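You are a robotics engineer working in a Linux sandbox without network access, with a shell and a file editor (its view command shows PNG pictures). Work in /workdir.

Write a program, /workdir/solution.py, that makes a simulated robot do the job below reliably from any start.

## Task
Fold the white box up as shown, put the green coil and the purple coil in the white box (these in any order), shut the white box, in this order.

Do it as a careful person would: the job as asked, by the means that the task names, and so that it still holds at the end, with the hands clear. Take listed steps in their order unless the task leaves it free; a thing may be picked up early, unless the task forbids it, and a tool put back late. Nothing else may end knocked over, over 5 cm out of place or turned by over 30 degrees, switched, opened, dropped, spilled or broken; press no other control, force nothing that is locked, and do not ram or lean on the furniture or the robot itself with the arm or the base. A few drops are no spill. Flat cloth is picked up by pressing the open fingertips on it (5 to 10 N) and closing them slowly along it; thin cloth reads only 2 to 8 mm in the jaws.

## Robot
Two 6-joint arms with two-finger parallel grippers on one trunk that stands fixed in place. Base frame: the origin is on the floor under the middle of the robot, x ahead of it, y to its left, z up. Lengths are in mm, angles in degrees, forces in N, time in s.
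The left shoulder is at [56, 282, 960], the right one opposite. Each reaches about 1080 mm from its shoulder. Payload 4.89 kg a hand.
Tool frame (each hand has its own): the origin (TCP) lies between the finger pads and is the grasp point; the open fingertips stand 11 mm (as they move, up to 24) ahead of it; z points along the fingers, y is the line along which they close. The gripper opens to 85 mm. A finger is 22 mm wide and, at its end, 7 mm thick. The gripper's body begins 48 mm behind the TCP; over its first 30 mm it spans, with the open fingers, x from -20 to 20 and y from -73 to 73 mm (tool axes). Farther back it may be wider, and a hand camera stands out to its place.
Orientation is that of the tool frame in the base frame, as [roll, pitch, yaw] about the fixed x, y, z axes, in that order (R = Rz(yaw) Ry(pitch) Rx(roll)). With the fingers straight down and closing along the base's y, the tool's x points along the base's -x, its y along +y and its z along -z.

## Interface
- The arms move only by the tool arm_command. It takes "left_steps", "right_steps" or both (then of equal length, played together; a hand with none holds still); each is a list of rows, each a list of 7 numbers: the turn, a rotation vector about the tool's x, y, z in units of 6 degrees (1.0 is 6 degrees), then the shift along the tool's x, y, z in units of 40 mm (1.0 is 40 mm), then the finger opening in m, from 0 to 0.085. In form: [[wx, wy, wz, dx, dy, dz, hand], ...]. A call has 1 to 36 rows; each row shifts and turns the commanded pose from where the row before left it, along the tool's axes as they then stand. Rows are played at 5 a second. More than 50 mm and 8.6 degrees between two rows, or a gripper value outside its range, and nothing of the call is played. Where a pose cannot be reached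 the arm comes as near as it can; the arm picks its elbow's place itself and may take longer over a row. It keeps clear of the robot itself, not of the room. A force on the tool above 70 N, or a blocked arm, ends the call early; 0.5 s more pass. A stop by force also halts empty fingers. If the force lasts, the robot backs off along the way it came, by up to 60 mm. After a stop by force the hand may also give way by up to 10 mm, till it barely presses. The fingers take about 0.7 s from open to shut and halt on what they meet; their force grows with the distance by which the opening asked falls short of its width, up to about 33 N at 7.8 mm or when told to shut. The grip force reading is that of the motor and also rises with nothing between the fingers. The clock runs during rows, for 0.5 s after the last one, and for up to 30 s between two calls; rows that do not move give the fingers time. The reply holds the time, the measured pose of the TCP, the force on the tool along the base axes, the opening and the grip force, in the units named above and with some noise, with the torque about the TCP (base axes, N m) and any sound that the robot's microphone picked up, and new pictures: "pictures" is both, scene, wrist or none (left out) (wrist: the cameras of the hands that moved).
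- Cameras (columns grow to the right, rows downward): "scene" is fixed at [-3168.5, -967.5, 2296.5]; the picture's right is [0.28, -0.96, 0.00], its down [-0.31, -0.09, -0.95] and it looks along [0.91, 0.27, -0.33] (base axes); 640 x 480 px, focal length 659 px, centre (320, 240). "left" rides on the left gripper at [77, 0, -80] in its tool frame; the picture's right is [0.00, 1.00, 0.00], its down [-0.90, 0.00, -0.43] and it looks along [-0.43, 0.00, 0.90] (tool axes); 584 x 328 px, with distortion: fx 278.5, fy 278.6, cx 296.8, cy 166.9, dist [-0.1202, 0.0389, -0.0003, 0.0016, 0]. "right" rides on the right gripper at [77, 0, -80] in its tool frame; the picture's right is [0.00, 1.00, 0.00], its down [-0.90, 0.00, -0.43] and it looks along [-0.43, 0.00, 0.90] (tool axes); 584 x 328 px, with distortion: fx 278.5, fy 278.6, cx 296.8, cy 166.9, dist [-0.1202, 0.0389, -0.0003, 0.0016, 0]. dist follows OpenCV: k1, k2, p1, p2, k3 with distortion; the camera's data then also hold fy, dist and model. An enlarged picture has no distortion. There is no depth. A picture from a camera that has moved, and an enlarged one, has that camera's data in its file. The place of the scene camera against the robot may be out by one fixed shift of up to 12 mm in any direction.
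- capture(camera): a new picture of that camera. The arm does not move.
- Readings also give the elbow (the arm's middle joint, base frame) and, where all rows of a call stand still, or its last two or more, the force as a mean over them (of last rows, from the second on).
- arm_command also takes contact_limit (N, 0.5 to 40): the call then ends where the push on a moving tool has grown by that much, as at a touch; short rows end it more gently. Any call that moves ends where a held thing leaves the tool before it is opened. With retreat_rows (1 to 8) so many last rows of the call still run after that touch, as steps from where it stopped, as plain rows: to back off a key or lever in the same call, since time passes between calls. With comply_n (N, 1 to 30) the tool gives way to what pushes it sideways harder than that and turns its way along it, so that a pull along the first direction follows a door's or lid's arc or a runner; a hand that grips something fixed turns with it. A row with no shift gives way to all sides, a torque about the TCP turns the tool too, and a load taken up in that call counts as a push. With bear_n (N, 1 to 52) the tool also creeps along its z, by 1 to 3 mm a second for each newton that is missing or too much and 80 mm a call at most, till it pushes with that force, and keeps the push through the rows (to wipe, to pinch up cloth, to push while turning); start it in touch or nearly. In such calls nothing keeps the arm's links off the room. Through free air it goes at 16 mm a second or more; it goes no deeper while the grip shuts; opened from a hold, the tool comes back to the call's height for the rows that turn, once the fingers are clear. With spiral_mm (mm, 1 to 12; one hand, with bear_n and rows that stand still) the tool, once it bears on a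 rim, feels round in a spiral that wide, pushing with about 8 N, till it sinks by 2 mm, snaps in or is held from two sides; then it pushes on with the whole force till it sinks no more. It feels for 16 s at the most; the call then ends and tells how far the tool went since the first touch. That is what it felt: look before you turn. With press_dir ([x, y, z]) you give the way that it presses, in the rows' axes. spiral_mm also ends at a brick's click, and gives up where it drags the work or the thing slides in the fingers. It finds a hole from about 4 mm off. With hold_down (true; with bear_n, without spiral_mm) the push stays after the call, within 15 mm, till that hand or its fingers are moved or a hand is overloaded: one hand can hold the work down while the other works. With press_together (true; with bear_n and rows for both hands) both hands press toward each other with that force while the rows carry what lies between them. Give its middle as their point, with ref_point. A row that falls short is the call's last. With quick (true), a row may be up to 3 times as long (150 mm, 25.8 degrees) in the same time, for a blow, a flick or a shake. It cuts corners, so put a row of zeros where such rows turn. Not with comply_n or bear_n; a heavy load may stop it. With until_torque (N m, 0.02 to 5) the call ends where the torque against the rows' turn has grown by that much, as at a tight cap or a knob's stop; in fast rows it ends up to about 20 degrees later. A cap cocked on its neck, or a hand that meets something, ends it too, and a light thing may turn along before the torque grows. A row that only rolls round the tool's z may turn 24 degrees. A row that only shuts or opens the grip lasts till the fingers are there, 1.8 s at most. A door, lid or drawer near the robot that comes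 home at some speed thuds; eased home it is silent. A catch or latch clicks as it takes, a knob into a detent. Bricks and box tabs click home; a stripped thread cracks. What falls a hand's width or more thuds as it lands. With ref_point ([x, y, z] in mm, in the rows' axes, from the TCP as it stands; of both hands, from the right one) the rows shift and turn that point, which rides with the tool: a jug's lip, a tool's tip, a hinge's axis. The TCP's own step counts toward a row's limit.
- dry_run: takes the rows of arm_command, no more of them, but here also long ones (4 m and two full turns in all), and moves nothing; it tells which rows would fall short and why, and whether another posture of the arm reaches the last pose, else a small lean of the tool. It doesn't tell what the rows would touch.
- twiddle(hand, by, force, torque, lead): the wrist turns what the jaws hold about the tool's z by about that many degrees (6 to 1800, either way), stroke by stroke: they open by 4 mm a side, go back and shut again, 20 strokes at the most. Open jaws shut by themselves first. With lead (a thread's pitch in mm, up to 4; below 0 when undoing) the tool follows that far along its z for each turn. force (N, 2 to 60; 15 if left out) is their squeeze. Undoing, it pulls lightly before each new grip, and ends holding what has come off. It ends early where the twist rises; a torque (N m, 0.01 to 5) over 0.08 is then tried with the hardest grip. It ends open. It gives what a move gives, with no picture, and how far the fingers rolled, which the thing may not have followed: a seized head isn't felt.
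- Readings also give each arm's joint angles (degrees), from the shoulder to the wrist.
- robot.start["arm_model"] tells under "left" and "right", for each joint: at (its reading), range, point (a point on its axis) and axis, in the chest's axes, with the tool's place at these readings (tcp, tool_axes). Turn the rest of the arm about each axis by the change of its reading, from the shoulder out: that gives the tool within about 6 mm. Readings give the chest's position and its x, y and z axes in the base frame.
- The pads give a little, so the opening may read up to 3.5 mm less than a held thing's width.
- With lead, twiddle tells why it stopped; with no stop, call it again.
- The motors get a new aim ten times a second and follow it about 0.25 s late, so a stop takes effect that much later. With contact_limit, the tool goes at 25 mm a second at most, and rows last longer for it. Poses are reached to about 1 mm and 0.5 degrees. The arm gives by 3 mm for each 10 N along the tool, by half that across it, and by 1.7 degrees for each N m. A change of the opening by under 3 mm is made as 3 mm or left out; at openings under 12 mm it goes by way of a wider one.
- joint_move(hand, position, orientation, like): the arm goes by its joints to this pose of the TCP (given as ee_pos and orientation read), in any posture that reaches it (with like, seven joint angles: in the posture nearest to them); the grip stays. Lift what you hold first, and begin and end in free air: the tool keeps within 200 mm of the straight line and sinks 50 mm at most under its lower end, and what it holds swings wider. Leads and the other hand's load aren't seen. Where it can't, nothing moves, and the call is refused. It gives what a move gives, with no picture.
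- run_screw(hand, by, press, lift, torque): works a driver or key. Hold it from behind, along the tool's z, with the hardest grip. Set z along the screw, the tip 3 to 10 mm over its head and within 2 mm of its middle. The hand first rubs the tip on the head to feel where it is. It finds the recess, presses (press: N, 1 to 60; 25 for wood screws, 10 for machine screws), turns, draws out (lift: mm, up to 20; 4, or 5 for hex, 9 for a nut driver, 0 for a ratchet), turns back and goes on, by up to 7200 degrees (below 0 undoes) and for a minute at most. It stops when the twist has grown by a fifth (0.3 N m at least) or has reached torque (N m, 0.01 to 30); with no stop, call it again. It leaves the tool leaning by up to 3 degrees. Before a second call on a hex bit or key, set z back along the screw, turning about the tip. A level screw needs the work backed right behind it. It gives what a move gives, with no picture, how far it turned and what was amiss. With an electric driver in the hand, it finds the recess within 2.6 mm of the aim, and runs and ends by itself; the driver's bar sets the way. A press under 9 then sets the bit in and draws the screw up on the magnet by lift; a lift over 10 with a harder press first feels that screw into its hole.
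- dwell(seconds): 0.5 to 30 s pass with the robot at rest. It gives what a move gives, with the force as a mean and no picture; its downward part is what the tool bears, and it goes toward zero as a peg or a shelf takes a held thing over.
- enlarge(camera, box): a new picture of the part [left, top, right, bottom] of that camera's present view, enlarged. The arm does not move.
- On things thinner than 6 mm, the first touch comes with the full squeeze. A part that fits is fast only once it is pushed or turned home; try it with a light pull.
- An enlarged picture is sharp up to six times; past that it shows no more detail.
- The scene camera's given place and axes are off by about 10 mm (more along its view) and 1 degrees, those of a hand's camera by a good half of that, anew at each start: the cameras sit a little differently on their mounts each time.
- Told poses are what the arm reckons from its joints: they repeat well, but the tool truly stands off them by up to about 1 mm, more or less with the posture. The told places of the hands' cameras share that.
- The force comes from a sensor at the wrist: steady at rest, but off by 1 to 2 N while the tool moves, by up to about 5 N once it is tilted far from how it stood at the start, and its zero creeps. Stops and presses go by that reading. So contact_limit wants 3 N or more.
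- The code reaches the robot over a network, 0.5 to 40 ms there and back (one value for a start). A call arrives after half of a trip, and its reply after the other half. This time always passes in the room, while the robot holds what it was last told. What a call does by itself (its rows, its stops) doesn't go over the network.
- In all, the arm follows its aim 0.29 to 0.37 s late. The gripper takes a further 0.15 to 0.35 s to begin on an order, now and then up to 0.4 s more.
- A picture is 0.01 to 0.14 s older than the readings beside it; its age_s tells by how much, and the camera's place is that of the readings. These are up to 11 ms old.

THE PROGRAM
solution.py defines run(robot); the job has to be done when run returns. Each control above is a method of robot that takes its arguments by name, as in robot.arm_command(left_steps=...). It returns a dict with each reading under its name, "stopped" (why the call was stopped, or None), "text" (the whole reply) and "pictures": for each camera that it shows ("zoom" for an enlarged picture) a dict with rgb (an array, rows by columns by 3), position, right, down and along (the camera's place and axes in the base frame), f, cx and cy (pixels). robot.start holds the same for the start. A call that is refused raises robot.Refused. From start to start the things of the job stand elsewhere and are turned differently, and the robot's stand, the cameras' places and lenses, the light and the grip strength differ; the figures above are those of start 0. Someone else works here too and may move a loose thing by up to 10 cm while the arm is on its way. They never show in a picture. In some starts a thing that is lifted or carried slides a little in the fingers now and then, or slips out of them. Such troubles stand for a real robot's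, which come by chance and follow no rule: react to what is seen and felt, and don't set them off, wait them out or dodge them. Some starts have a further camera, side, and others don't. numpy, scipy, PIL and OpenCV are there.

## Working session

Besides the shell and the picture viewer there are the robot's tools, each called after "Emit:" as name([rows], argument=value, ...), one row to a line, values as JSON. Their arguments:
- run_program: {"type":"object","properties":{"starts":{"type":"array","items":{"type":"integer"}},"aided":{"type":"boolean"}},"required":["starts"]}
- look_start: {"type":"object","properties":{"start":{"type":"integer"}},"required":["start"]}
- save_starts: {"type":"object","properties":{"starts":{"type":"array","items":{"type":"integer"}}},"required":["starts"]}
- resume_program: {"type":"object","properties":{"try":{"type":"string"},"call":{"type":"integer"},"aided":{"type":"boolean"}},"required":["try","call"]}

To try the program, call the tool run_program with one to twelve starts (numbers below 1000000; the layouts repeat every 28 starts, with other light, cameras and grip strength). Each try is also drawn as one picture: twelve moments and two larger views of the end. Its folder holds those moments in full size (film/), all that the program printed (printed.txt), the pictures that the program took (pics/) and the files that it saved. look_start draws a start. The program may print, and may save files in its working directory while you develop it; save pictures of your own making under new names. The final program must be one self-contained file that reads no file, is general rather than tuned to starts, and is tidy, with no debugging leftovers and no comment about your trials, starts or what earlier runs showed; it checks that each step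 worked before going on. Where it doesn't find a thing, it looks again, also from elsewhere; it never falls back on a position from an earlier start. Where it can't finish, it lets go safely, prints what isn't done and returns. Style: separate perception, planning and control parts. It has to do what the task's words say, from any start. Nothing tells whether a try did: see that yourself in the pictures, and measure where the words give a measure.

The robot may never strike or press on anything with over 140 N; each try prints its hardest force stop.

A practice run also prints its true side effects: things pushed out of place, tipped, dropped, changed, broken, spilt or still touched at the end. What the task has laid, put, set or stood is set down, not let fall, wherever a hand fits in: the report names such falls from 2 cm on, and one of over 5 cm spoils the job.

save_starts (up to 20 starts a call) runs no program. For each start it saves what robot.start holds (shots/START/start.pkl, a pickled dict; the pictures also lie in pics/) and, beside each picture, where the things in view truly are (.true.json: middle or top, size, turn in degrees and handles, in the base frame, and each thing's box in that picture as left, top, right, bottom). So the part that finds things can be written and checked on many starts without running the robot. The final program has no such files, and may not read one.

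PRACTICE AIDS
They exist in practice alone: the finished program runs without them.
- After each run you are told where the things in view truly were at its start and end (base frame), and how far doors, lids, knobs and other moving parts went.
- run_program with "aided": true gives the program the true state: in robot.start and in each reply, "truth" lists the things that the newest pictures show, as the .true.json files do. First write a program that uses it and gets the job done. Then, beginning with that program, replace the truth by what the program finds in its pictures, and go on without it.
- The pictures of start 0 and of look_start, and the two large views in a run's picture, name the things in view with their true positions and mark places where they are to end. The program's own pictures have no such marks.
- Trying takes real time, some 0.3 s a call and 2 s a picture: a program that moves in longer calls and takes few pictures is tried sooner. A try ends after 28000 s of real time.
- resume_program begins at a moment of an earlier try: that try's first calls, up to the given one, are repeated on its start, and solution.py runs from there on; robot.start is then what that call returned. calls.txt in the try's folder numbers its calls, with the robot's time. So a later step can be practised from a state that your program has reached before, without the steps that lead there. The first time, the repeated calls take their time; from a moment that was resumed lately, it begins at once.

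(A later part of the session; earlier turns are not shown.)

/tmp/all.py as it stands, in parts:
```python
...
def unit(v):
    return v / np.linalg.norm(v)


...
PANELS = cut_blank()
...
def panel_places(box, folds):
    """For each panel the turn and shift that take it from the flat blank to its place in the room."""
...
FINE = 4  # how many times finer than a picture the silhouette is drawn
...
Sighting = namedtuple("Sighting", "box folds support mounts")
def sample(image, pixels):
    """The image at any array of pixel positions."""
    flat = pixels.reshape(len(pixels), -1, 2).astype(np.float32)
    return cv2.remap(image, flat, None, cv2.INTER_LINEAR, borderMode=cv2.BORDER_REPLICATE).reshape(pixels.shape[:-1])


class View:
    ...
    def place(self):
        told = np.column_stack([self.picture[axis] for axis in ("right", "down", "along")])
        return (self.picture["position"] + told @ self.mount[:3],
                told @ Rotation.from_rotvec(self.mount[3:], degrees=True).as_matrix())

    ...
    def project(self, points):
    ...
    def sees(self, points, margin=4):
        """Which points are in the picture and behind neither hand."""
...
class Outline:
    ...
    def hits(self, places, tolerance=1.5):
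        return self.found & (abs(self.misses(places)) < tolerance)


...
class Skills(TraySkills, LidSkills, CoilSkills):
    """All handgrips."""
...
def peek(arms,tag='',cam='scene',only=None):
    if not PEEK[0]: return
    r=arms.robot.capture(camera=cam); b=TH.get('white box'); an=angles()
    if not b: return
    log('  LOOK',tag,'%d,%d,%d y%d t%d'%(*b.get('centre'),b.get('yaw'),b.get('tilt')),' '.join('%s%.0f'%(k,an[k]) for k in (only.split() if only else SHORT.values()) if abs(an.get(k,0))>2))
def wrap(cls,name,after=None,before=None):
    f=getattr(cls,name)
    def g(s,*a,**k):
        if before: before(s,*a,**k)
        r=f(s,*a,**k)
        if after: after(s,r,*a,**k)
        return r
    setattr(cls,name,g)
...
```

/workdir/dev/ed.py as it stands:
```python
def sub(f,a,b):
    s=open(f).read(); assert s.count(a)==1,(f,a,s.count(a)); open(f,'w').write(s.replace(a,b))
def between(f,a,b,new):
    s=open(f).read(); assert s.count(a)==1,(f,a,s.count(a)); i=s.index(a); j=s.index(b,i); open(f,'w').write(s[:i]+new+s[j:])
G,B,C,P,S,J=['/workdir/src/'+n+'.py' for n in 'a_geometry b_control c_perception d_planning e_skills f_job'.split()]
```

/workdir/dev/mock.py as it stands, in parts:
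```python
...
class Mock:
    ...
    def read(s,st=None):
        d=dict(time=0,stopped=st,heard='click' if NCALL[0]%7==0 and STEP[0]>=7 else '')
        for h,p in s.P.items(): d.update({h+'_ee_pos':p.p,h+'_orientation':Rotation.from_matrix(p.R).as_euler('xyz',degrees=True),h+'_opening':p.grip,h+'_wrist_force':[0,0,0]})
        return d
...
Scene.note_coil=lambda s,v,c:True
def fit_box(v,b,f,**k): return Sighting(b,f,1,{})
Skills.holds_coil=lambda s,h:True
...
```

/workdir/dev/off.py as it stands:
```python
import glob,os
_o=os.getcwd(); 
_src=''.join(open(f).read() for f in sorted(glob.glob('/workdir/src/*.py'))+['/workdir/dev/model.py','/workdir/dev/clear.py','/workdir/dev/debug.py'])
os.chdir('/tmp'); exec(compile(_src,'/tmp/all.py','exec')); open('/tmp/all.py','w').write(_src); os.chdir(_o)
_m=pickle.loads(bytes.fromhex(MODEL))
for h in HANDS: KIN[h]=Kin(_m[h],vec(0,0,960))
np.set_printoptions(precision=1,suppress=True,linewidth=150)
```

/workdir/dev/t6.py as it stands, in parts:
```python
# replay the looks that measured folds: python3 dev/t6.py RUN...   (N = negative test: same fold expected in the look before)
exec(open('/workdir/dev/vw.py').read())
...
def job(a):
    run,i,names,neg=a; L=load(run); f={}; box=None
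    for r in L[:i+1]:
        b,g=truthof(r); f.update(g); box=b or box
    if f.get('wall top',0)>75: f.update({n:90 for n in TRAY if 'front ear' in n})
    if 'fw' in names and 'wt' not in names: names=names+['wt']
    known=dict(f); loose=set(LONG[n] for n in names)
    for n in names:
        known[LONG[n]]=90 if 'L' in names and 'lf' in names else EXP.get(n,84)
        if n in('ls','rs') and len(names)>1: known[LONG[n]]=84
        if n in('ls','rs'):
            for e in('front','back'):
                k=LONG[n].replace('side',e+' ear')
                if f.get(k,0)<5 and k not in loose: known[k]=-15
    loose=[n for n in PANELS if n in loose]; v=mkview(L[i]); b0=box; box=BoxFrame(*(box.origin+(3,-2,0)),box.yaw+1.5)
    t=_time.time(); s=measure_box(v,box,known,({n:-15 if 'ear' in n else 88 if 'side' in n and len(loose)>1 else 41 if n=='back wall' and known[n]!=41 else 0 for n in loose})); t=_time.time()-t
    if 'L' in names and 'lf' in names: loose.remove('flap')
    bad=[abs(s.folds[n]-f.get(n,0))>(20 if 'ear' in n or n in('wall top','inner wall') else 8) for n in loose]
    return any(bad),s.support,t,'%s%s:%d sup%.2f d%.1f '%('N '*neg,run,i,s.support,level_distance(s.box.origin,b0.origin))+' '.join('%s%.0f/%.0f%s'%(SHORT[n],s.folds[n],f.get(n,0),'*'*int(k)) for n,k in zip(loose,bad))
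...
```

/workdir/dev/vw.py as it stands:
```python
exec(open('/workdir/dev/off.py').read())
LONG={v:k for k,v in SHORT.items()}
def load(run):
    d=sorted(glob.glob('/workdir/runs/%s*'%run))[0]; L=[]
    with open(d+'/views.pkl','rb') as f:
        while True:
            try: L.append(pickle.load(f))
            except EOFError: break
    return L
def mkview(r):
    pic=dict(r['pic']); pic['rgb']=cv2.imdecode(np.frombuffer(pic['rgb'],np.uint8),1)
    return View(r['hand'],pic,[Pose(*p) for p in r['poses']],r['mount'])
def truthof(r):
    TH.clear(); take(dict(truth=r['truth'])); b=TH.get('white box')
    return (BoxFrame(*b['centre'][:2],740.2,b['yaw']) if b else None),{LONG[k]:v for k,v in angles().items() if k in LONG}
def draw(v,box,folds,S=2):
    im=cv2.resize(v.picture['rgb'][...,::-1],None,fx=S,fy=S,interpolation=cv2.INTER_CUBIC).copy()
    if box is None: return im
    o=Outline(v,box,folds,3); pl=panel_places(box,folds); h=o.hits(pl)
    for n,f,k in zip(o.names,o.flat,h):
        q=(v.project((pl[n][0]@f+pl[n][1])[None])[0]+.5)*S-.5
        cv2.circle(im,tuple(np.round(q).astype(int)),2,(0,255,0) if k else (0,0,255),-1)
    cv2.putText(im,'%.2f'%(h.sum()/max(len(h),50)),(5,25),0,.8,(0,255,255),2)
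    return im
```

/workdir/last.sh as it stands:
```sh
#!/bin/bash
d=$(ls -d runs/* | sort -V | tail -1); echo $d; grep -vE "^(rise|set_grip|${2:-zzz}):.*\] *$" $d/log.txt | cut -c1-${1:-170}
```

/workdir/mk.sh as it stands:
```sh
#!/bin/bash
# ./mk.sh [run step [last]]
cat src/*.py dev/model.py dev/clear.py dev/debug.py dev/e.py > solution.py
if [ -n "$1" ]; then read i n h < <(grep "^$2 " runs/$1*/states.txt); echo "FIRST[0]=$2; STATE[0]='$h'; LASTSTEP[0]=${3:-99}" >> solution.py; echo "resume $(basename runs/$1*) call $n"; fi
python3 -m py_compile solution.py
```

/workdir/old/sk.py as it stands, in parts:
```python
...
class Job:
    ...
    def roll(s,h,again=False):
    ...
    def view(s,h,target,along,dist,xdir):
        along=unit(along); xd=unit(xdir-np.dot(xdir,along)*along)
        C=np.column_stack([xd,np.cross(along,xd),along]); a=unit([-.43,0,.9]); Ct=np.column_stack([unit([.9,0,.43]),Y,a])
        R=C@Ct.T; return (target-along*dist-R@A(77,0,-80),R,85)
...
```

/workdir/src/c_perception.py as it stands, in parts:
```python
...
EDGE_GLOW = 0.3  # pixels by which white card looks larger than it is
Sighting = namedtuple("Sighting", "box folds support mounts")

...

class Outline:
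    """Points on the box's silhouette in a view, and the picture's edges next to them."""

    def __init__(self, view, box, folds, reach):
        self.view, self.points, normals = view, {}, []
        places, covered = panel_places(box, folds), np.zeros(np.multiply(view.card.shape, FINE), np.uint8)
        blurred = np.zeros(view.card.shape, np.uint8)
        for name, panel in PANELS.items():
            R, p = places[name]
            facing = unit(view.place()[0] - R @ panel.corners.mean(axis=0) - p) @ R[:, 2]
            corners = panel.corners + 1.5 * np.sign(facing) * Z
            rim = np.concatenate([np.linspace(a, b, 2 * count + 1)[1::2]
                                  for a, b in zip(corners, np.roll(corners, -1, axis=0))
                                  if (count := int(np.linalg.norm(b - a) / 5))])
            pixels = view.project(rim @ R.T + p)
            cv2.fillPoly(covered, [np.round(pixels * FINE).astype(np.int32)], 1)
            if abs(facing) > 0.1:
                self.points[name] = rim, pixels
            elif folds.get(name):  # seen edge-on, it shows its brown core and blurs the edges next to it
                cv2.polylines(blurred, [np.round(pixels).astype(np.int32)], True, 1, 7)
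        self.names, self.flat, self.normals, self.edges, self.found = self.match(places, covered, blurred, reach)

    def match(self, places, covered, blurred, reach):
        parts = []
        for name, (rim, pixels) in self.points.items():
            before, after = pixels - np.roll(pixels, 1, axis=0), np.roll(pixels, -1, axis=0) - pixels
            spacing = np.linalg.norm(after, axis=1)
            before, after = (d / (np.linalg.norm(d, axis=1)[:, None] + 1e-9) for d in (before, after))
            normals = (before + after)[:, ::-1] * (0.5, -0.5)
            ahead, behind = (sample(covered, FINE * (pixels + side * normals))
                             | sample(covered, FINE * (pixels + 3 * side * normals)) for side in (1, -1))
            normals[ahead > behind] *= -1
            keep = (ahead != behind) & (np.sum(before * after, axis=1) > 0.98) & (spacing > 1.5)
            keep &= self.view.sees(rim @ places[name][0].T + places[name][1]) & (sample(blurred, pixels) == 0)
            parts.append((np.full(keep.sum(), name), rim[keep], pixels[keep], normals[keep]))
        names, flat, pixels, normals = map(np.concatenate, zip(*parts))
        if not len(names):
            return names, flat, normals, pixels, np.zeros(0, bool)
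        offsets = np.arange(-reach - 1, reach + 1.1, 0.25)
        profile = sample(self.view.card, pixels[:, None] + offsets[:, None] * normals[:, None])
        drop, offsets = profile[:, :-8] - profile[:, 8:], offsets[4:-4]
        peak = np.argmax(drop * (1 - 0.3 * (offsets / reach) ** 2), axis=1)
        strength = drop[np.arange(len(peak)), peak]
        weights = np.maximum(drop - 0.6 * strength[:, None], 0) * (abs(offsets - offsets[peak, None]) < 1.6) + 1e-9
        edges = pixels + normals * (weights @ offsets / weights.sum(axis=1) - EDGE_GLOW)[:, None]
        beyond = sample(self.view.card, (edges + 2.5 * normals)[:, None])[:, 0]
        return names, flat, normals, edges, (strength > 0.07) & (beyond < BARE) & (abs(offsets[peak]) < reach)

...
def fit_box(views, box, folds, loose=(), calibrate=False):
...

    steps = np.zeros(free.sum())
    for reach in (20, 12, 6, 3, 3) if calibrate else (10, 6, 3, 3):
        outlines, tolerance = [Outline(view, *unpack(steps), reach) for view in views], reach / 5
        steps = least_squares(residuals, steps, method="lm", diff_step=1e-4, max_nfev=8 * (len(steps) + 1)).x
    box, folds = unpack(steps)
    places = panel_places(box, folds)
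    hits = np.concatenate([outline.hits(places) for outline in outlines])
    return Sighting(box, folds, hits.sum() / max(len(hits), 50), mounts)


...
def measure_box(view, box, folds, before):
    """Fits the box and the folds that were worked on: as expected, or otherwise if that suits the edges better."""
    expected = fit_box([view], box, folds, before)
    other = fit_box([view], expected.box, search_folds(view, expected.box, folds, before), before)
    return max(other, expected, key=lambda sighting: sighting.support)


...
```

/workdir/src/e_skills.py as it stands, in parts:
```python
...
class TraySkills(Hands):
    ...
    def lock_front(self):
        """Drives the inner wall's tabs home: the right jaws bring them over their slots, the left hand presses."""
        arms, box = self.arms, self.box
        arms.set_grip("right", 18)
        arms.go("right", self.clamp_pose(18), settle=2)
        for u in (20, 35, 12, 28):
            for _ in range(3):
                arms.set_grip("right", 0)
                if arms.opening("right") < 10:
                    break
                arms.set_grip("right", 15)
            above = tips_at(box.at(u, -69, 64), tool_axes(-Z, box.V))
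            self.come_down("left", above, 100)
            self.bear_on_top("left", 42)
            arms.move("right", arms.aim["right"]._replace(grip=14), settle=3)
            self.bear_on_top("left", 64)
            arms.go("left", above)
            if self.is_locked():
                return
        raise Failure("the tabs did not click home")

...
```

View /workdir/pics/a.png

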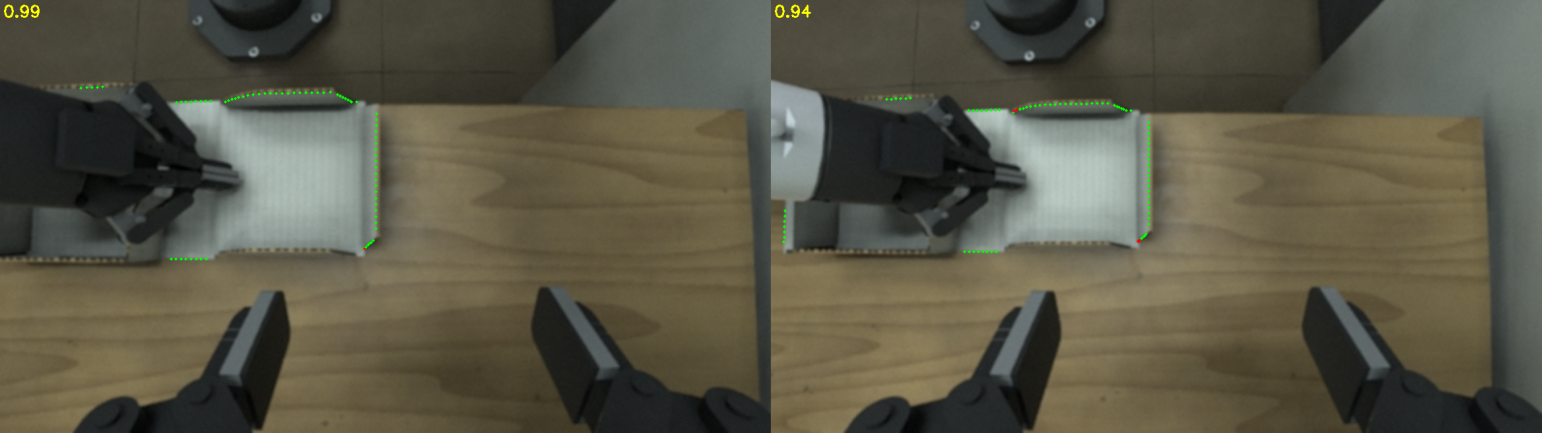

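```bash
cd /workdir && python3 - <<'E'
exec(open('dev/ed.py').read())
between(C,'class Outline:','        names, flat, pixels, normals = map','''class Outline:
    """Points on the box's silhouette in a view, and the picture's edges next to them."""

    def __init__(self, view, box, folds, reach):
        self.view, self.rims, self.steep = view, {}, {}
        places, covered = panel_places(box, folds), np.zeros(np.multiply(view.card.shape, FINE), np.uint8)
        for name, panel in PANELS.items():
            R, p = places[name]
            facing = unit(view.place()[0] - R @ panel.corners.mean(axis=0) - p) @ R[:, 2]
            corners = panel.corners + 1.5 * np.sign(facing) * Z
            rim = np.concatenate([np.linspace(a, b, 2 * count + 1)[1::2]
                                  for a, b in zip(corners, np.roll(corners, -1, axis=0))
                                  if (count := int(np.linalg.norm(b - a) / 5))])
            pixels = view.project(rim @ R.T + p)
            cv2.fillPoly(covered, [np.round(pixels * FINE).astype(np.int32)], 1)
            if abs(facing) > 0.1:  # a panel that is seen edge-on shows no white face
                self.rims[name] = rim, pixels
            if abs(facing) < 0.25:  # its brown core blurs the edges next to it
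                self.steep[name] = pixels
        self.names, self.flat, self.normals, self.edges, self.found = self.match(places, covered, reach)

    def match(self, places, covered, reach):
        parts = []
        for name, (rim, pixels) in self.rims.items():
            before, after = pixels - np.roll(pixels, 1, axis=0), np.roll(pixels, -1, axis=0) - pixels
            spacing = np.linalg.norm(after, axis=1)
            before, after = (d / (np.linalg.norm(d, axis=1)[:, None] + 1e-9) for d in (before, after))
            normals = (before + after)[:, ::-1] * (0.5, -0.5)
            ahead, behind = (sample(covered, FINE * (pixels + side * normals))
                             | sample(covered, FINE * (pixels + 3 * side * normals)) for side in (1, -1))
            normals[ahead > behind] *= -1
            keep = (ahead != behind) & (np.sum(before * after, axis=1) > 0.98) & (spacing > 1.5)
            keep &= self.view.sees(rim @ places[name][0].T + places[name][1])
            for other in self.steep.keys() - {name}:
                keep &= np.linalg.norm(pixels[:, None] - self.steep[other], axis=2).min(axis=1) > 4
            parts.append((np.full(keep.sum(), name), rim[keep], pixels[keep], normals[keep]))
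''')
sub('dev/t6.py',"known=dict(f);","known={n:a+1.5*(a>30) for n,a in f.items()};")
sub(S,'for u in (20, 35, 12, 28):','for u in (35, 22, 42, 28):')
E
time python3 dev/t6.py 057 058
```

```text
057_start0:42 sup0.76 d1.2 bw47/40 L-10/0*
N 057_start1:38 sup0.92 d1.5 ls83/82 lfe-16/-16 rs84/83 rfe84/-13*
057_start1:59 sup0.71 d1.4 bw87/88 L101/93*
057_start25:39 sup0.95 d0.3 fw34/32 wt16/38* iw39/17* ls88/87 rs70/70
N 058_start14:41 sup0.95 d1.4 llw95/-0*
N 058_start24:31 sup0.83 d1.1 ls39/0*
N 058_start24:35 sup0.86 d1.2 ls82/81 lfe-13/-13 rs82/81 rfe84/-13*
N 058_start24:41 sup0.99 d1.5 llw95/0*
N 058_start4:34 sup0.94 d0.6 ls82/81 lfe-14/-14 rs82/81 rfe84/-12*
N 058_start8:29 sup0.84 d0.6 ls39/0*
187 looks 10 bad; support 0.93; time 0.9 max 1.7
real	1m24.835s
user	2m42.780s
sys	0m1.830s
```

```bash
cd /workdir && python3 - <<'E'
exec(open('dev/ed.py').read())
sub(C,'"box folds support mounts")','"box folds support evidence mounts")')
sub(C,'hits.sum() / max(len(hits), 50), mounts)','hits.sum() / max(len(hits), 50), hits.sum() - 2 * np.sum(~hits), mounts)')
sub(C,'key=lambda sighting: sighting.support)','key=lambda sighting: sighting.evidence)')
sub('dev/mock.py','Sighting(b,f,1,{})','Sighting(b,f,1,1,{})')
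E
time python3 dev/t6.py 057 058 055
```

```text
055_start0:32 sup0.88 d0.7 ls82/81 lbe84/50* rs70/70 rbe80/80
057_start0:42 sup0.76 d1.2 bw47/40 L-10/0*
N 057_start1:38 sup0.92 d1.5 ls83/82 lfe-16/-16 rs84/83 rfe84/-13*
057_start1:59 sup0.71 d1.4 bw87/88 L101/93*
057_start25:39 sup0.95 d0.3 fw34/32 wt16/38* iw39/17* ls88/87 rs70/70
N 058_start24:31 sup0.83 d1.1 ls39/0*
N 058_start24:35 sup0.86 d1.2 ls82/81 lfe-13/-13 rs82/81 rfe84/-13*
N 058_start4:34 sup0.94 d0.6 ls82/81 lfe-14/-14 rs82/81 rfe84/-12*
N 058_start8:29 sup0.84 d0.6 ls39/0*
266 looks 9 bad; support 0.93; time 0.9 max 1.7
real	2m7.750s
user	4m8.454s
sys	0m2.296s
```

```bash
cd /workdir && cat > dev/e.py <<'E'
_bt=Skills.bear_on_top; _n=[0]
def bt(s,hand,newtons):
    _n[0]+=1
    if _n[0]>8: return _bt(s,hand,newtons)
    return _bt(s,hand,15)
Skills.bear_on_top=bt
wrap(Skills,'catch_front',lambda s,r,h:peek(s.arms,'caught'),lambda s,h:peek(s.arms,'before'))
wrap(Skills,'roll_front',lambda s,r,h:peek(s.arms,'rolled'))
E
./mk.sh 058_start6 7 7
```

```text
resume 058_start6 call 207
```

Emit:
resume_program(try="058_start6", call=207, aided=true)

```text
start 6: the program ran to its end; ended at 705 s after 105 calls; force stops 0; side effects: none; picture: runs/059_start6/film.png
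truly, at the start (base frame, mm): white box middle [815.0, 204.0, 741.0], turned 9.0 degrees; coil middle [1010.0, -76.0, 752.0], turned 175.0 degrees; white box inside top [815.0, 206.0, 743.0], turned 9.0 degrees; coil middle [904.0, -69.0, 752.0], turned 162.0 degrees; white box left lid wing middle [694.0, 390.0, 741.0], turned to 0.0 degrees (shut 90.0, open 0.0); white box left back ear middle [699.0, 289.0, 741.0], turned to 0.0 degrees (shut 90.0, open 0.0); white box left side middle [714.0, 188.0, 741.0], turned to -0.0 degrees (shut 90.0, open 0.0); white box lid middle [785.0, 401.0, 741.0], turned to 0.0 degrees (shut 90.0, open 0.0); white box back wall middle [800.0, 305.0, 741.0], turned to -0.0 degrees (shut 90.0, open 0.0); white box lid flap middle [770.0, 492.0, 741.0], turned to 0.0 degrees (shut 90.0, open 0.0); white box left front ear middle [730.0, 87.0, 741.0], turned to -0.0 degrees (shut 90.0, open 0.0); white box right lid wing middle [874.0, 418.0, 741.0], turned to 0.0 degrees (shut 90.0, open 0.0); carton middle [640.0, -600.0, 744.0], turned -88.0 degrees; white box right back ear middle [900.0, 320.0, 741.0], turned to 0.0 degrees (shut 90.0, open 0.0)
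truly, at the end (base frame, mm): white box middle [658.0, 94.0, 742.0], turned -1.0 degrees; coil middle [860.0, -214.0, 752.0], turned 175.0 degrees; white box inside top [658.0, 95.0, 743.0], turned -1.0 degrees; coil middle [890.0, -110.0, 752.0], turned 162.0 degrees; white box right back ear middle [707.0, 168.0, 767.0], turned to 85.6 degrees (shut 90.0, open 0.0); white box right side middle [734.0, 92.0, 767.0], turned to 90.6 degrees (shut 90.0, open 0.0); white box wall top middle [657.0, 20.0, 793.0], turned to 89.1 degrees (shut 90.0, open 0.0); white box left back ear middle [612.0, 169.0, 767.0], turned to 87.7 degrees (shut 90.0, open 0.0); white box inner wall middle [657.0, 24.0, 767.0], turned to 90.1 degrees (shut 90.0, open 0.0); white box front wall middle [656.0, 17.0, 767.0], turned to 89.4 degrees (shut 90.0, open 0.0); white box left side middle [582.0, 95.0, 767.0], turned to 90.9 degrees (shut 90.0, open 0.0); white box back wall middle [660.0, 196.0, 742.0], turned to -0.0 degrees (shut 90.0, open 0.0); white box lid middle [662.0, 293.0, 741.0], turned to 0.0 degrees (shut 90.0, open 0.0); white box right lid wing middle [754.0, 294.0, 742.0], turned to 0.3 degrees (shut 90.0, open 0.0); white box left lid wing middle [571.0, 298.0, 741.0], turned to -0.0 degrees (shut 90.0, open 0.0); white box lid flap middle [664.0, 385.0, 742.0], turned to 0.1 degrees (shut 90.0, open 0.0)
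truly, parts that move: white box left lid wing turns from 90 (shut) to 0 (open) degrees: 0 at the start, 0 to 0 on the way, -0 at the end; white box left back ear turns from 90 (shut) to 0 (open) degrees: 0 at the start, -35.3 to 162.1 on the way, 87.7 at the end; white box left side turns from 90 (shut) to 0 (open) degrees: -0 at the start, -0.2 to 148.5 on the way, 90.9 at the end; white box lid turns from 90 (shut) to 0 (open) degrees: 0 at the start, -0.3 to 0.1 on the way, 0 at the end; white box back wall turns from 90 (shut) to 0 (open) degrees: -0 at the start, -0.2 to 0.3 on the way, -0 at the end; white box lid flap turns from 90 (shut) to 0 (open) degrees: 0 at the start, 0 to 0.1 on the way, 0.1 at the end; white box left front ear turns from 90 (shut) to 0 (open) degrees: -0 at the start, -35.4 to 162.4 on the way, 89.6 at the end; white box right lid wing turns from 90 (shut) to 0 (open) degrees: 0 at the start, 0 to 0.3 on the way, 0.3 at the end
Trying again: the tabs did not click home.
```

```bash
cd /workdir && ./last.sh 150 "park|look|bear_on_top" | sed -n '/PRINT Trying/,$p' | head -40; grep LOOK runs/059*/log.txt | head -1
```

```text
  PRINT Trying again: the tabs did not click home.
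withdraw:788 #268 t=615 R p[603.0,34.8,789.7] e[-0.1,0.1,0.3] F[-0.2,1.4,2.0] o32.9 | oF[1.0,-0.3,-0.1]  
park:771 #269 t=617 R p[604.5,35.2,968.3] e[1.5,0.4,-1.1] F[-0.2,0.6,1.3] o32.9 | oF[0.9,-0.3,-0.3]  thud
  SEE [655.6,93.4,739.4] y-1.5 err [-1.4,1.4,-0.6] -0.5 sup0.98 ls89/88 rs87/87 fw50/50 wt40/40 iw70/70
hold_back_ears:964 #273 t=630 L p[658.2,169.1,859.4] e[0.6,-0.3,0.0] F[0.6,-0.3,0.8] o84.7 | oF[-0.3,-0.3,-0.6]  
hold_back_ears:964 #274 t=633 L p[658.2,169.1,814.5] e[0.6,-0.3,0.1] F[0.5,-0.1,0.4] o84.7 | oF[-0.5,-0.1,-0.4]  
hold_back_ears:965 #275 t=635 L p[658.5,169.2,800.1] e[0.9,-0.2,-14.3] F[0.7,-0.1,2.9] o85.0 | oF[-0.4,-0.1,-0.5]  
hold_back_ears:966 #277 t=639 L p[659.4,169.2,802.8] e[0.9,0.0,2.7] F[-1.4,2.0,15.1] o75.9 | oF[-0.4,-0.3,-0.5]  
  LOOK before 659,92,741 y-1 t0 ls92 rs92 lfe89 rfe89 lbe86 rbe84 fw50 iw70
catch_front:994 #279 t=642 R p[625.2,-10.3,859.7] e[0.3,-0.0,0.3] F[-1.5,-0.8,-0.2] o85.0 | oF[-1.7,1.8,20.5]  
catch_front:994 #280 t=646 R p[625.1,-10.4,791.9] e[0.2,-0.1,0.4] F[-1.4,-0.6,-0.3] o85.0 | oF[-1.1,1.5,20.2]  
catch_front:995 #281 t=650 R p[625.9,23.0,789.7] e[0.1,-0.6,0.1] F[-1.7,-1.9,0.1] o48.3 | oF[-1.1,0.2,20.1]  
  LOOK caught 659,94,741 y-2 t0 ls92 rs92 lfe90 rfe90 lbe91 rbe88 fw81 wt42 iw73
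roll_front:1000 #284 t=654 R p[625.8,23.6,788.3] e[0.0,0.2,0.3] F[-1.1,-1.3,-0.5] o38.8 | oF[-0.8,0.5,19.7]  
roll_front:1000 #285 t=656 R p[625.8,23.5,787.4] e[0.0,0.9,0.5] F[-1.0,2.5,0.8] o25.9 | oF[-0.6,0.3,19.7]  
roll_front:1000 #287 t=659 R p[625.7,22.6,785.2] e[-0.0,0.6,-0.5] F[0.0,3.9,-1.7] o18.5 | oF[-0.8,-0.6,19.5]  
roll_front:1000 #288 t=661 R p[625.7,22.5,784.7] e[-0.0,1.1,-0.4] F[0.1,4.5,-0.1] o12.2 | oF[-0.6,-0.7,19.8]  
  LOOK rolled 660,94,741 y-2 t0 ls92 rs92 lfe90 rfe90 lbe92 rbe88 fw90 wt49 iw124
lock_front:1017 #290 t=663 R p[625.9,21.3,784.6] e[0.2,-0.1,-0.5] F[-0.5,2.3,-0.7] o17.8 | oF[-0.5,-0.8,19.7]  
lock_front:1018 #291 t=666 R p[608.4,21.2,789.6] e[1.5,-0.4,1.4] F[3.8,3.9,3.9] o18.5 | oF[-0.4,-0.9,19.9]  
lock_front:1021 #292 t=668 R p[608.0,22.1,789.9] e[1.1,0.5,1.7] F[3.5,5.1,3.9] o9.1 | oF[-0.4,-1.0,19.9]  
lock_front:1026 #294 t=671 L p[659.2,168.2,839.4] e[-0.4,0.2,0.0] F[0.8,0.2,-0.3] o73.1 | oF[-0.3,0.7,0.6]  
lock_front:1026 #295 t=673 L p[689.3,22.8,839.6] e[0.5,-0.7,0.2] F[1.1,-0.1,-0.4] o0.0 | oF[-0.1,1.0,1.2]  
lock_front:1026 #296 t=674 L p[689.0,22.5,828.1] e[0.2,-1.0,0.2] F[1.0,-0.2,0.4] o0.0 | oF[-0.2,0.7,1.3]  
lock_front:1028 #302 t=685 R p[608.1,21.5,789.0] e[0.7,0.2,-0.5] F[-0.5,0.5,1.3] o14.0 | oF[-1.0,0.8,35.9]  click, click
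lock_front:1030 #303 t=686 L p[689.5,23.0,827.5] e[0.7,-0.5,-0.4] F[1.1,-0.2,-0.4] o0.0 | oF[-0.4,0.9,1.0]  
lock_front:1442 #304 t=688 L p[689.5,23.0,859.3] e[0.0,0.0,-0.1] F[0.6,0.2,0.0] o0.0 | oF[-0.4,1.1,1.3]  
unclamp_front:906 #305 t=689 R p[608.4,21.5,788.7] e[1.0,0.2,-0.8] F[-0.4,0.9,1.2] o30.1 | oF[0.9,0.1,-0.1]  
unclamp_front:907 #306 t=691 R p[554.2,22.6,834.5] e[0.3,-0.1,-0.1] F[-0.3,0.6,0.8] o30.1 | oF[0.9,0.3,0.1]  
  SEE [656.5,93.9,739.4] y-1.6 err [-1.5,-0.1,-1.6] -0.6 sup0.84 
  LOOK rolled 656,105,742 y-3 t0 ls92 rs92 lfe90 rfe90 lbe88 rbe86 fw90 wt66 iw110
```

```bash
cd /workdir && cat mk.sh && echo ---- && cat dev/e.py && echo ---- && wc -l src/*.py && ls dev
```

```text
#!/bin/bash
# ./mk.sh [run step [last]]
cat src/*.py dev/model.py dev/clear.py dev/debug.py dev/e.py > solution.py
if [ -n "$1" ]; then read i n h < <(grep "^$2 " runs/$1*/states.txt); echo "FIRST[0]=$2; STATE[0]='$h'; LASTSTEP[0]=${3:-99}" >> solution.py; echo "resume $(basename runs/$1*) call $n"; fi
python3 -m py_compile solution.py
----
_bt=Skills.bear_on_top; _n=[0]
def bt(s,hand,newtons):
    _n[0]+=1
    if _n[0]>8: return _bt(s,hand,newtons)
    return _bt(s,hand,15)
Skills.bear_on_top=bt
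wrap(Skills,'catch_front',lambda s,r,h:peek(s.arms,'caught'),lambda s,h:peek(s.arms,'before'))
wrap(Skills,'roll_front',lambda s,r,h:peek(s.arms,'rolled'))
----
  195 src/a_geometry.py
  125 src/b_control.py
  292 src/c_perception.py
  138 src/d_planning.py
  440 src/e_skills.py
  394 src/f_job.py
 1584 total
clear.py
debug.py
e.py
ed.py
mock.py
model.py
off.py
sum.sh
t1.py
t2.py
t3.py
t4.py
t5.py
t6.py
t7.py
top.py
vw.py
```

```bash
cd /workdir && cat src/a_geometry.py src/b_control.py
```

```text
"""Fold a mailer box from its flat blank, put two coils in it and shut it.

Parts: geometry (box and hand), control (arm motion), perception (pictures), planning
(where things go), skills (single handgrips) and the job that strings them together.
Lengths are in mm, angles in degrees, forces in N.
"""
import re
from collections import namedtuple
from contextlib import suppress
from itertools import product

import cv2
import numpy as np
from scipy.optimize import least_squares
from scipy.spatial.transform import Rotation

# ---------------------------------------------------------------- geometry

X, Y, Z = np.eye(3)
Pose = namedtuple("Pose", "p R grip")


class Failure(Exception):
    """A step that did not work."""


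def vec(*values):
    return np.array(values, float)


def unit(v):
    return v / np.linalg.norm(v)


def sin(degrees):
    return np.sin(np.radians(degrees))


def cos(degrees):
    return np.cos(np.radians(degrees))


def turn(axis, degrees):
    return Rotation.from_rotvec(unit(axis) * np.radians(degrees)).as_matrix()


def tool_axes(along, camera_side):
    """Tool axes with the fingers along one direction and the camera toward another."""
    z = unit(along)
    x = unit(camera_side - (camera_side @ z) * z)
    return np.column_stack([x, np.cross(z, x), z])


def leaning(toward, degrees):
    """Direction of the fingers of a hand that leans from the upright toward a side."""
    return -Z * cos(degrees) - unit(toward) * sin(degrees)


def level_distance(a, b):
    return np.linalg.norm((a - b)[:2])


HANDS = ("left", "right")
ARM_BASES = {"left": vec(60, 420, 960), "right": vec(60, -420, 960)}
DOWN = tool_axes(-Z, -X)
CAMERA = vec(77, 0, -80)  # in tool axes


def other_hand(hand):
    return HANDS[hand == "left"]


def toward_base(hand, point):
    return unit((ARM_BASES[hand] - point) * (1, 1, 0))


def forearm_end(hand, pose):
    """Where the forearm meets the wrist at a pose of the hand."""
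    side = 1 if hand == "right" else -1
    centre = pose.p - 242 * pose.R[:, 2]
    outward = (centre - ARM_BASES[hand]) * (1, 1, 0)
    across = turn(Z, side * np.degrees(np.arccos(134 / np.linalg.norm(outward)))) @ unit(outward)
    return centre - 100 * side * unit(np.cross(pose.R[:, 2], across)) - 127 * across


def finger_reach(grip):
    """How far the fingertips stand ahead of the TCP at an opening."""
    return 11 + 57.15 * (np.sqrt(1 - (grip / 114.3 - 0.0924) ** 2) - 0.759)


def tips_at(point, R, grip=0):
    """The pose that puts the middle between the fingertips on a point."""
    return Pose(point - R[:, 2] * finger_reach(grip), R, grip)


def shifted(pose, by, grip=None):
    return Pose(pose.p + by, pose.R, pose.grip if grip is None else grip)


# A finger's outline seen along the tool's x, as (out from its pad, back from its tip).
FINGER_SIDE = ((0, 0), (6.5, 0), (11, 4), (13, 8.5))
# Outline of the shut fingers in tool axes, from the middle of their tips.
FINGER_HULL = np.array([(sx * x, sy * y, -z) for sx in (1, -1) for sy in (1, -1) for z in range(0, 37, 2)
                        for x, y in ((11, 6.5), (8, np.interp(z, [0, 4, 8.5, 30], [6.5, 11, 13, 13.5])))])


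def touching(point, normal, R):
    """The pose in which the shut fingers touch a face at a point, from the side of its normal."""
    hull = FINGER_HULL @ R.T
    depth = hull @ normal
    nearest = hull[depth < depth.min() + 0.2]
    reach = nearest @ R[:, 2]
    return tips_at(point - nearest[reach > reach.max() - 0.1].mean(axis=0), R)


def hand_spheres(pose):
    """Spheres (centre, radius) that cover a hand."""
    tip, half = finger_reach(pose.grip), pose.grip / 2
    local = [(0, 0, -z, 45) for z in range(90, 290, 30)]
    for side in (1, -1):
        local += [(x, side * (half + 6), tip - z, 10) for x in (-6, 6) for z in range(5, 46, 10)]
        local += [(0, side * y, -z, 20) for y, z in ((half + 12, 30), (half / 2 + 30, 50), (50, 68), (20, 55))]
    local = np.array(local)
    return pose.p + local[:, :3] @ pose.R.T, local[:, 3]


class BoxFrame:
    """The box on the table: origin under the base's middle, v toward the lid, w up."""

    def __init__(self, x, y, z, yaw):
        self.origin, self.yaw = vec(x, y, z), (yaw + 180) % 360 - 180
        self.axes = turn(Z, yaw)
        self.U, self.V = self.axes[:, 0], self.axes[:, 1]

    def way(self, u, v, w=0):
        return self.axes @ vec(u, v, w)

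    def at(self, u, v, w=0):
        return self.origin + self.way(u, v, w)

    def local(self, point):
        return (point - self.origin) @ self.axes


def cut_blank():
    """The panels of the blank by name, each hinged on an earlier one, in the box's (u, v)."""
    def both_halves(*half):
        return [*half, *[(-u, v) for u, v in reversed(half)]]

    panels = {
        "base": (None, (0, 0), (0, 1), both_halves((76.5, -76.5), (76.5, 76.5))),
        "front wall": ("base", (0, -76.5), (0, -1), both_halves((77.8, -127.8), (77.8, -76.5))),
        "wall top": ("front wall", (0, -127.8), (0, -1), both_halves((73.5, -134.6), (73.7, -127.8))),
        "inner wall": ("wall top", (0, -134.6), (0, -1),
                       both_halves((24.5, -182.7), (26.5, -185.5), (57, -185.5), (59, -182.7), (70.7, -182.7),
                                   (73.5, -134.6))),
        "back wall": ("base", (0, 76.5), (0, 1), both_halves((76.5, 76.5), (76.5, 127.7))),
        "lid": ("back wall", (0, 127.7), (0, 1), both_halves((72.7, 127.7), (72.7, 270.5))),
        "flap": ("lid", (0, 270.5), (0, 1), both_halves((67.3, 270.5), (55.5, 312.8))),
    }
    for name, a in (("near", -1), ("far", 1)):
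        side = [(76.5, -73.4), (127.4, -73.4), (127.4, 73.4), (76.5, 73.4)]
        panels[f"{name} side"] = ("base", (76.5 * a, 0), (a, 0), [(a * u, v) for u, v in side])
        ear = [(79.4, 73.4), (125.4, 73.4), (125.4, 112.2), (115.5, 131.8), (79.4, 131.8)]
        for end, b in (("front", -1), ("back", 1)):
            panels[f"{name} {end} ear"] = (f"{name} side", (0, 73.2 * b), (0, b), [(a * u, b * v) for u, v in ear])
        wing = [(72, 134), (80, 135.4), (89, 141), (97.7, 150.5), (106.3, 164), (114.8, 181), (114.8, 247), (72, 263.2)]
        panels[f"{name} wing"] = ("lid", (72 * a, 0), (a, 0), [(a * u, v) for u, v in wing])
    return {name: Panel(parent, vec(*hinge, 1.5), vec(*outward, 0), np.array([(u, v, 1.5) for u, v in corners]))
            for name, (parent, hinge, outward, corners) in panels.items()}


Panel = namedtuple("Panel", "parent hinge outward corners")
PANELS = cut_blank()
TRAY = [name for name in PANELS if name.endswith(("side", "ear", "front wall", "wall top", "inner wall"))]
BLANK_MIDDLE = 63  # v of the middle of the flat blank
SIGNS = {"near": -1, "far": 1, "front": -1, "back": 1}
COIL_WIDTH, COIL_HEIGHT = 55, 25


def panel_places(box, folds):
    """For each panel the turn and shift that take it from the flat blank to its place in the room."""
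    places = {None: (box.axes, box.origin)}
    for name, panel in PANELS.items():
        R, p = places[panel.parent]
        if folds.get(name):
            fold = turn(np.cross(panel.outward, Z), folds[name])
            R, p = R @ fold, p + R @ (panel.hinge - fold @ panel.hinge)
        places[name] = R, p
    return places


def panel_corners(box, folds):
    places = panel_places(box, folds)
    return [panel.corners @ places[name][0].T + places[name][1] for name, panel in PANELS.items()]

# ----------------------------------------------------------------- control

ROWS_PER_CALL = 36


class Arms:
    """Moves the hands along paths of base-frame poses and keeps the latest readings."""

    def __init__(self, robot):
        self.robot = robot
        self.readings = robot.start
        self.aim = {hand: self.pose(hand) for hand in HANDS}
        self.sounds = ""

    def pose(self, hand):
        R = Rotation.from_euler("xyz", self.readings[hand + "_orientation"], degrees=True).as_matrix()
        return Pose(vec(*self.readings[hand + "_ee_pos"]), R, self.opening(hand))

    def opening(self, hand):
        return float(np.clip(self.readings[hand + "_opening"], 0, 85))

    def force(self, hand):
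        return vec(*self.readings.get(hand + "_mean force", self.readings[hand + "_wrist_force"]))

    def resync(self, hand):
        """Takes the measured pose as the commanded one, as it is in free air or after a stop."""
        self.aim[hand] = self.pose(hand)._replace(grip=self.aim[hand].grip)

    def wait(self, seconds):
        self.note(self.robot.dwell(seconds=seconds))

    def note(self, reply):
        self.readings = reply
        self.sounds += str(reply.get("heard") or "")

    @staticmethod
    def subdivide(start, path, step, swing):
        """The path cut into steps of at most so many mm and degrees."""
        poses = []
        for goal in path:
            rotation = Rotation.from_matrix(start.R.T @ goal.R).as_rotvec()
            size = max(np.linalg.norm(goal.p - start.p) / step, np.degrees(np.linalg.norm(rotation)) / swing)
            count = max(1, int(np.ceil(size - 1e-6)))
            for t in np.arange(1, count + 1) / count:
                poses.append(Pose(start.p + t * (goal.p - start.p),
                                  start.R @ Rotation.from_rotvec(t * rotation).as_matrix(), goal.grip))
            start = goal
        return poses

    @staticmethod
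    def rows(start, poses):
        rows = []
        for pose in poses:
            rotation = np.degrees(Rotation.from_matrix(start.R.T @ pose.R).as_rotvec()) / 6
            shift = start.R.T @ (pose.p - start.p) / 40
            rows.append([float(x) for x in (*rotation, *shift, np.clip(pose.grip, 0, 85) / 1000)])
            start = pose
        return rows

    def move(self, hand, *path, step=30, swing=6, settle=0, **options):
        """Follows the path. Returns why it was stopped, or None.

        The robot also stops when it believes that a held thing has left the fingers,
        which card sliding along them sets off; the rest of the path is then played on.
        """
        poses = self.subdivide(self.aim[hand], path, step, swing)
        poses += [poses[-1]] * settle
        for _ in range(20):
            part = poses[:ROWS_PER_CALL]
            self.note(self.robot.arm_command(**{hand + "_steps": self.rows(self.aim[hand], part)}, **options))
            self.aim[hand] = part[-1]
            stopped, done = self.readings["stopped"], len(part)
            if stopped:
                for each in HANDS:
                    self.resync(each)
                if "held thing" not in stopped:
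                    return stopped
                row = re.search(r"row (\d+)", stopped)
                done = min(int(row.group(1)), len(poses) - 1) if row else 0
            poses = self.subdivide(self.aim[hand], poses[done:], 45, 8)
            if not poses:
                return None
        raise Failure(f"the {hand} hand keeps being stopped")

    def go(self, hand, *path, **options):
        """A move that must not be stopped."""
        stopped = self.move(hand, *path, **options)
        if stopped:
            raise Failure(f"the {hand} hand was stopped: {stopped}")

    def arrive(self, hand, *path, **options):
        """A move through free air whose end is checked and trimmed."""
        self.go(hand, *path, **options)
        goal = path[-1]
        for _ in range(3):
            pose = self.pose(hand)
            error = np.linalg.norm(pose.p - goal.p) + 100 * Rotation.from_matrix(pose.R.T @ goal.R).magnitude()
            if error < 2.5:
                return
            self.resync(hand)
            self.go(hand, goal, settle=2)
        if error > 8:
            raise Failure(f"the {hand} hand cannot reach {np.round(goal.p)}")

    def set_grip(self, hand, grip):
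        self.go(hand, self.aim[hand]._replace(grip=grip), settle=3)

    def press(self, hand, newtons, *path, keep=False, **options):
        """Bears down with a force, on the spot or along a path; with keep, the push stays on."""
        aim = self.aim[hand]
        options.setdefault("settle", 0 if path else 7)
        if keep:
            options["hold_down"] = True
        self.go(hand, *(path or [aim]), bear_n=newtons, press_dir=[float(x) for x in aim.R.T @ -Z], **options)
        self.resync(hand)

    def rise(self, hand, height):
        """Lifts the hand straight up till its TCP is at least at a height."""
        for _ in range(2):
            self.resync(hand)
            missing = height - self.aim[hand].p[2]
            if missing > 5:
                self.go(hand, shifted(self.aim[hand], missing * Z))
        self.resync(hand)
```

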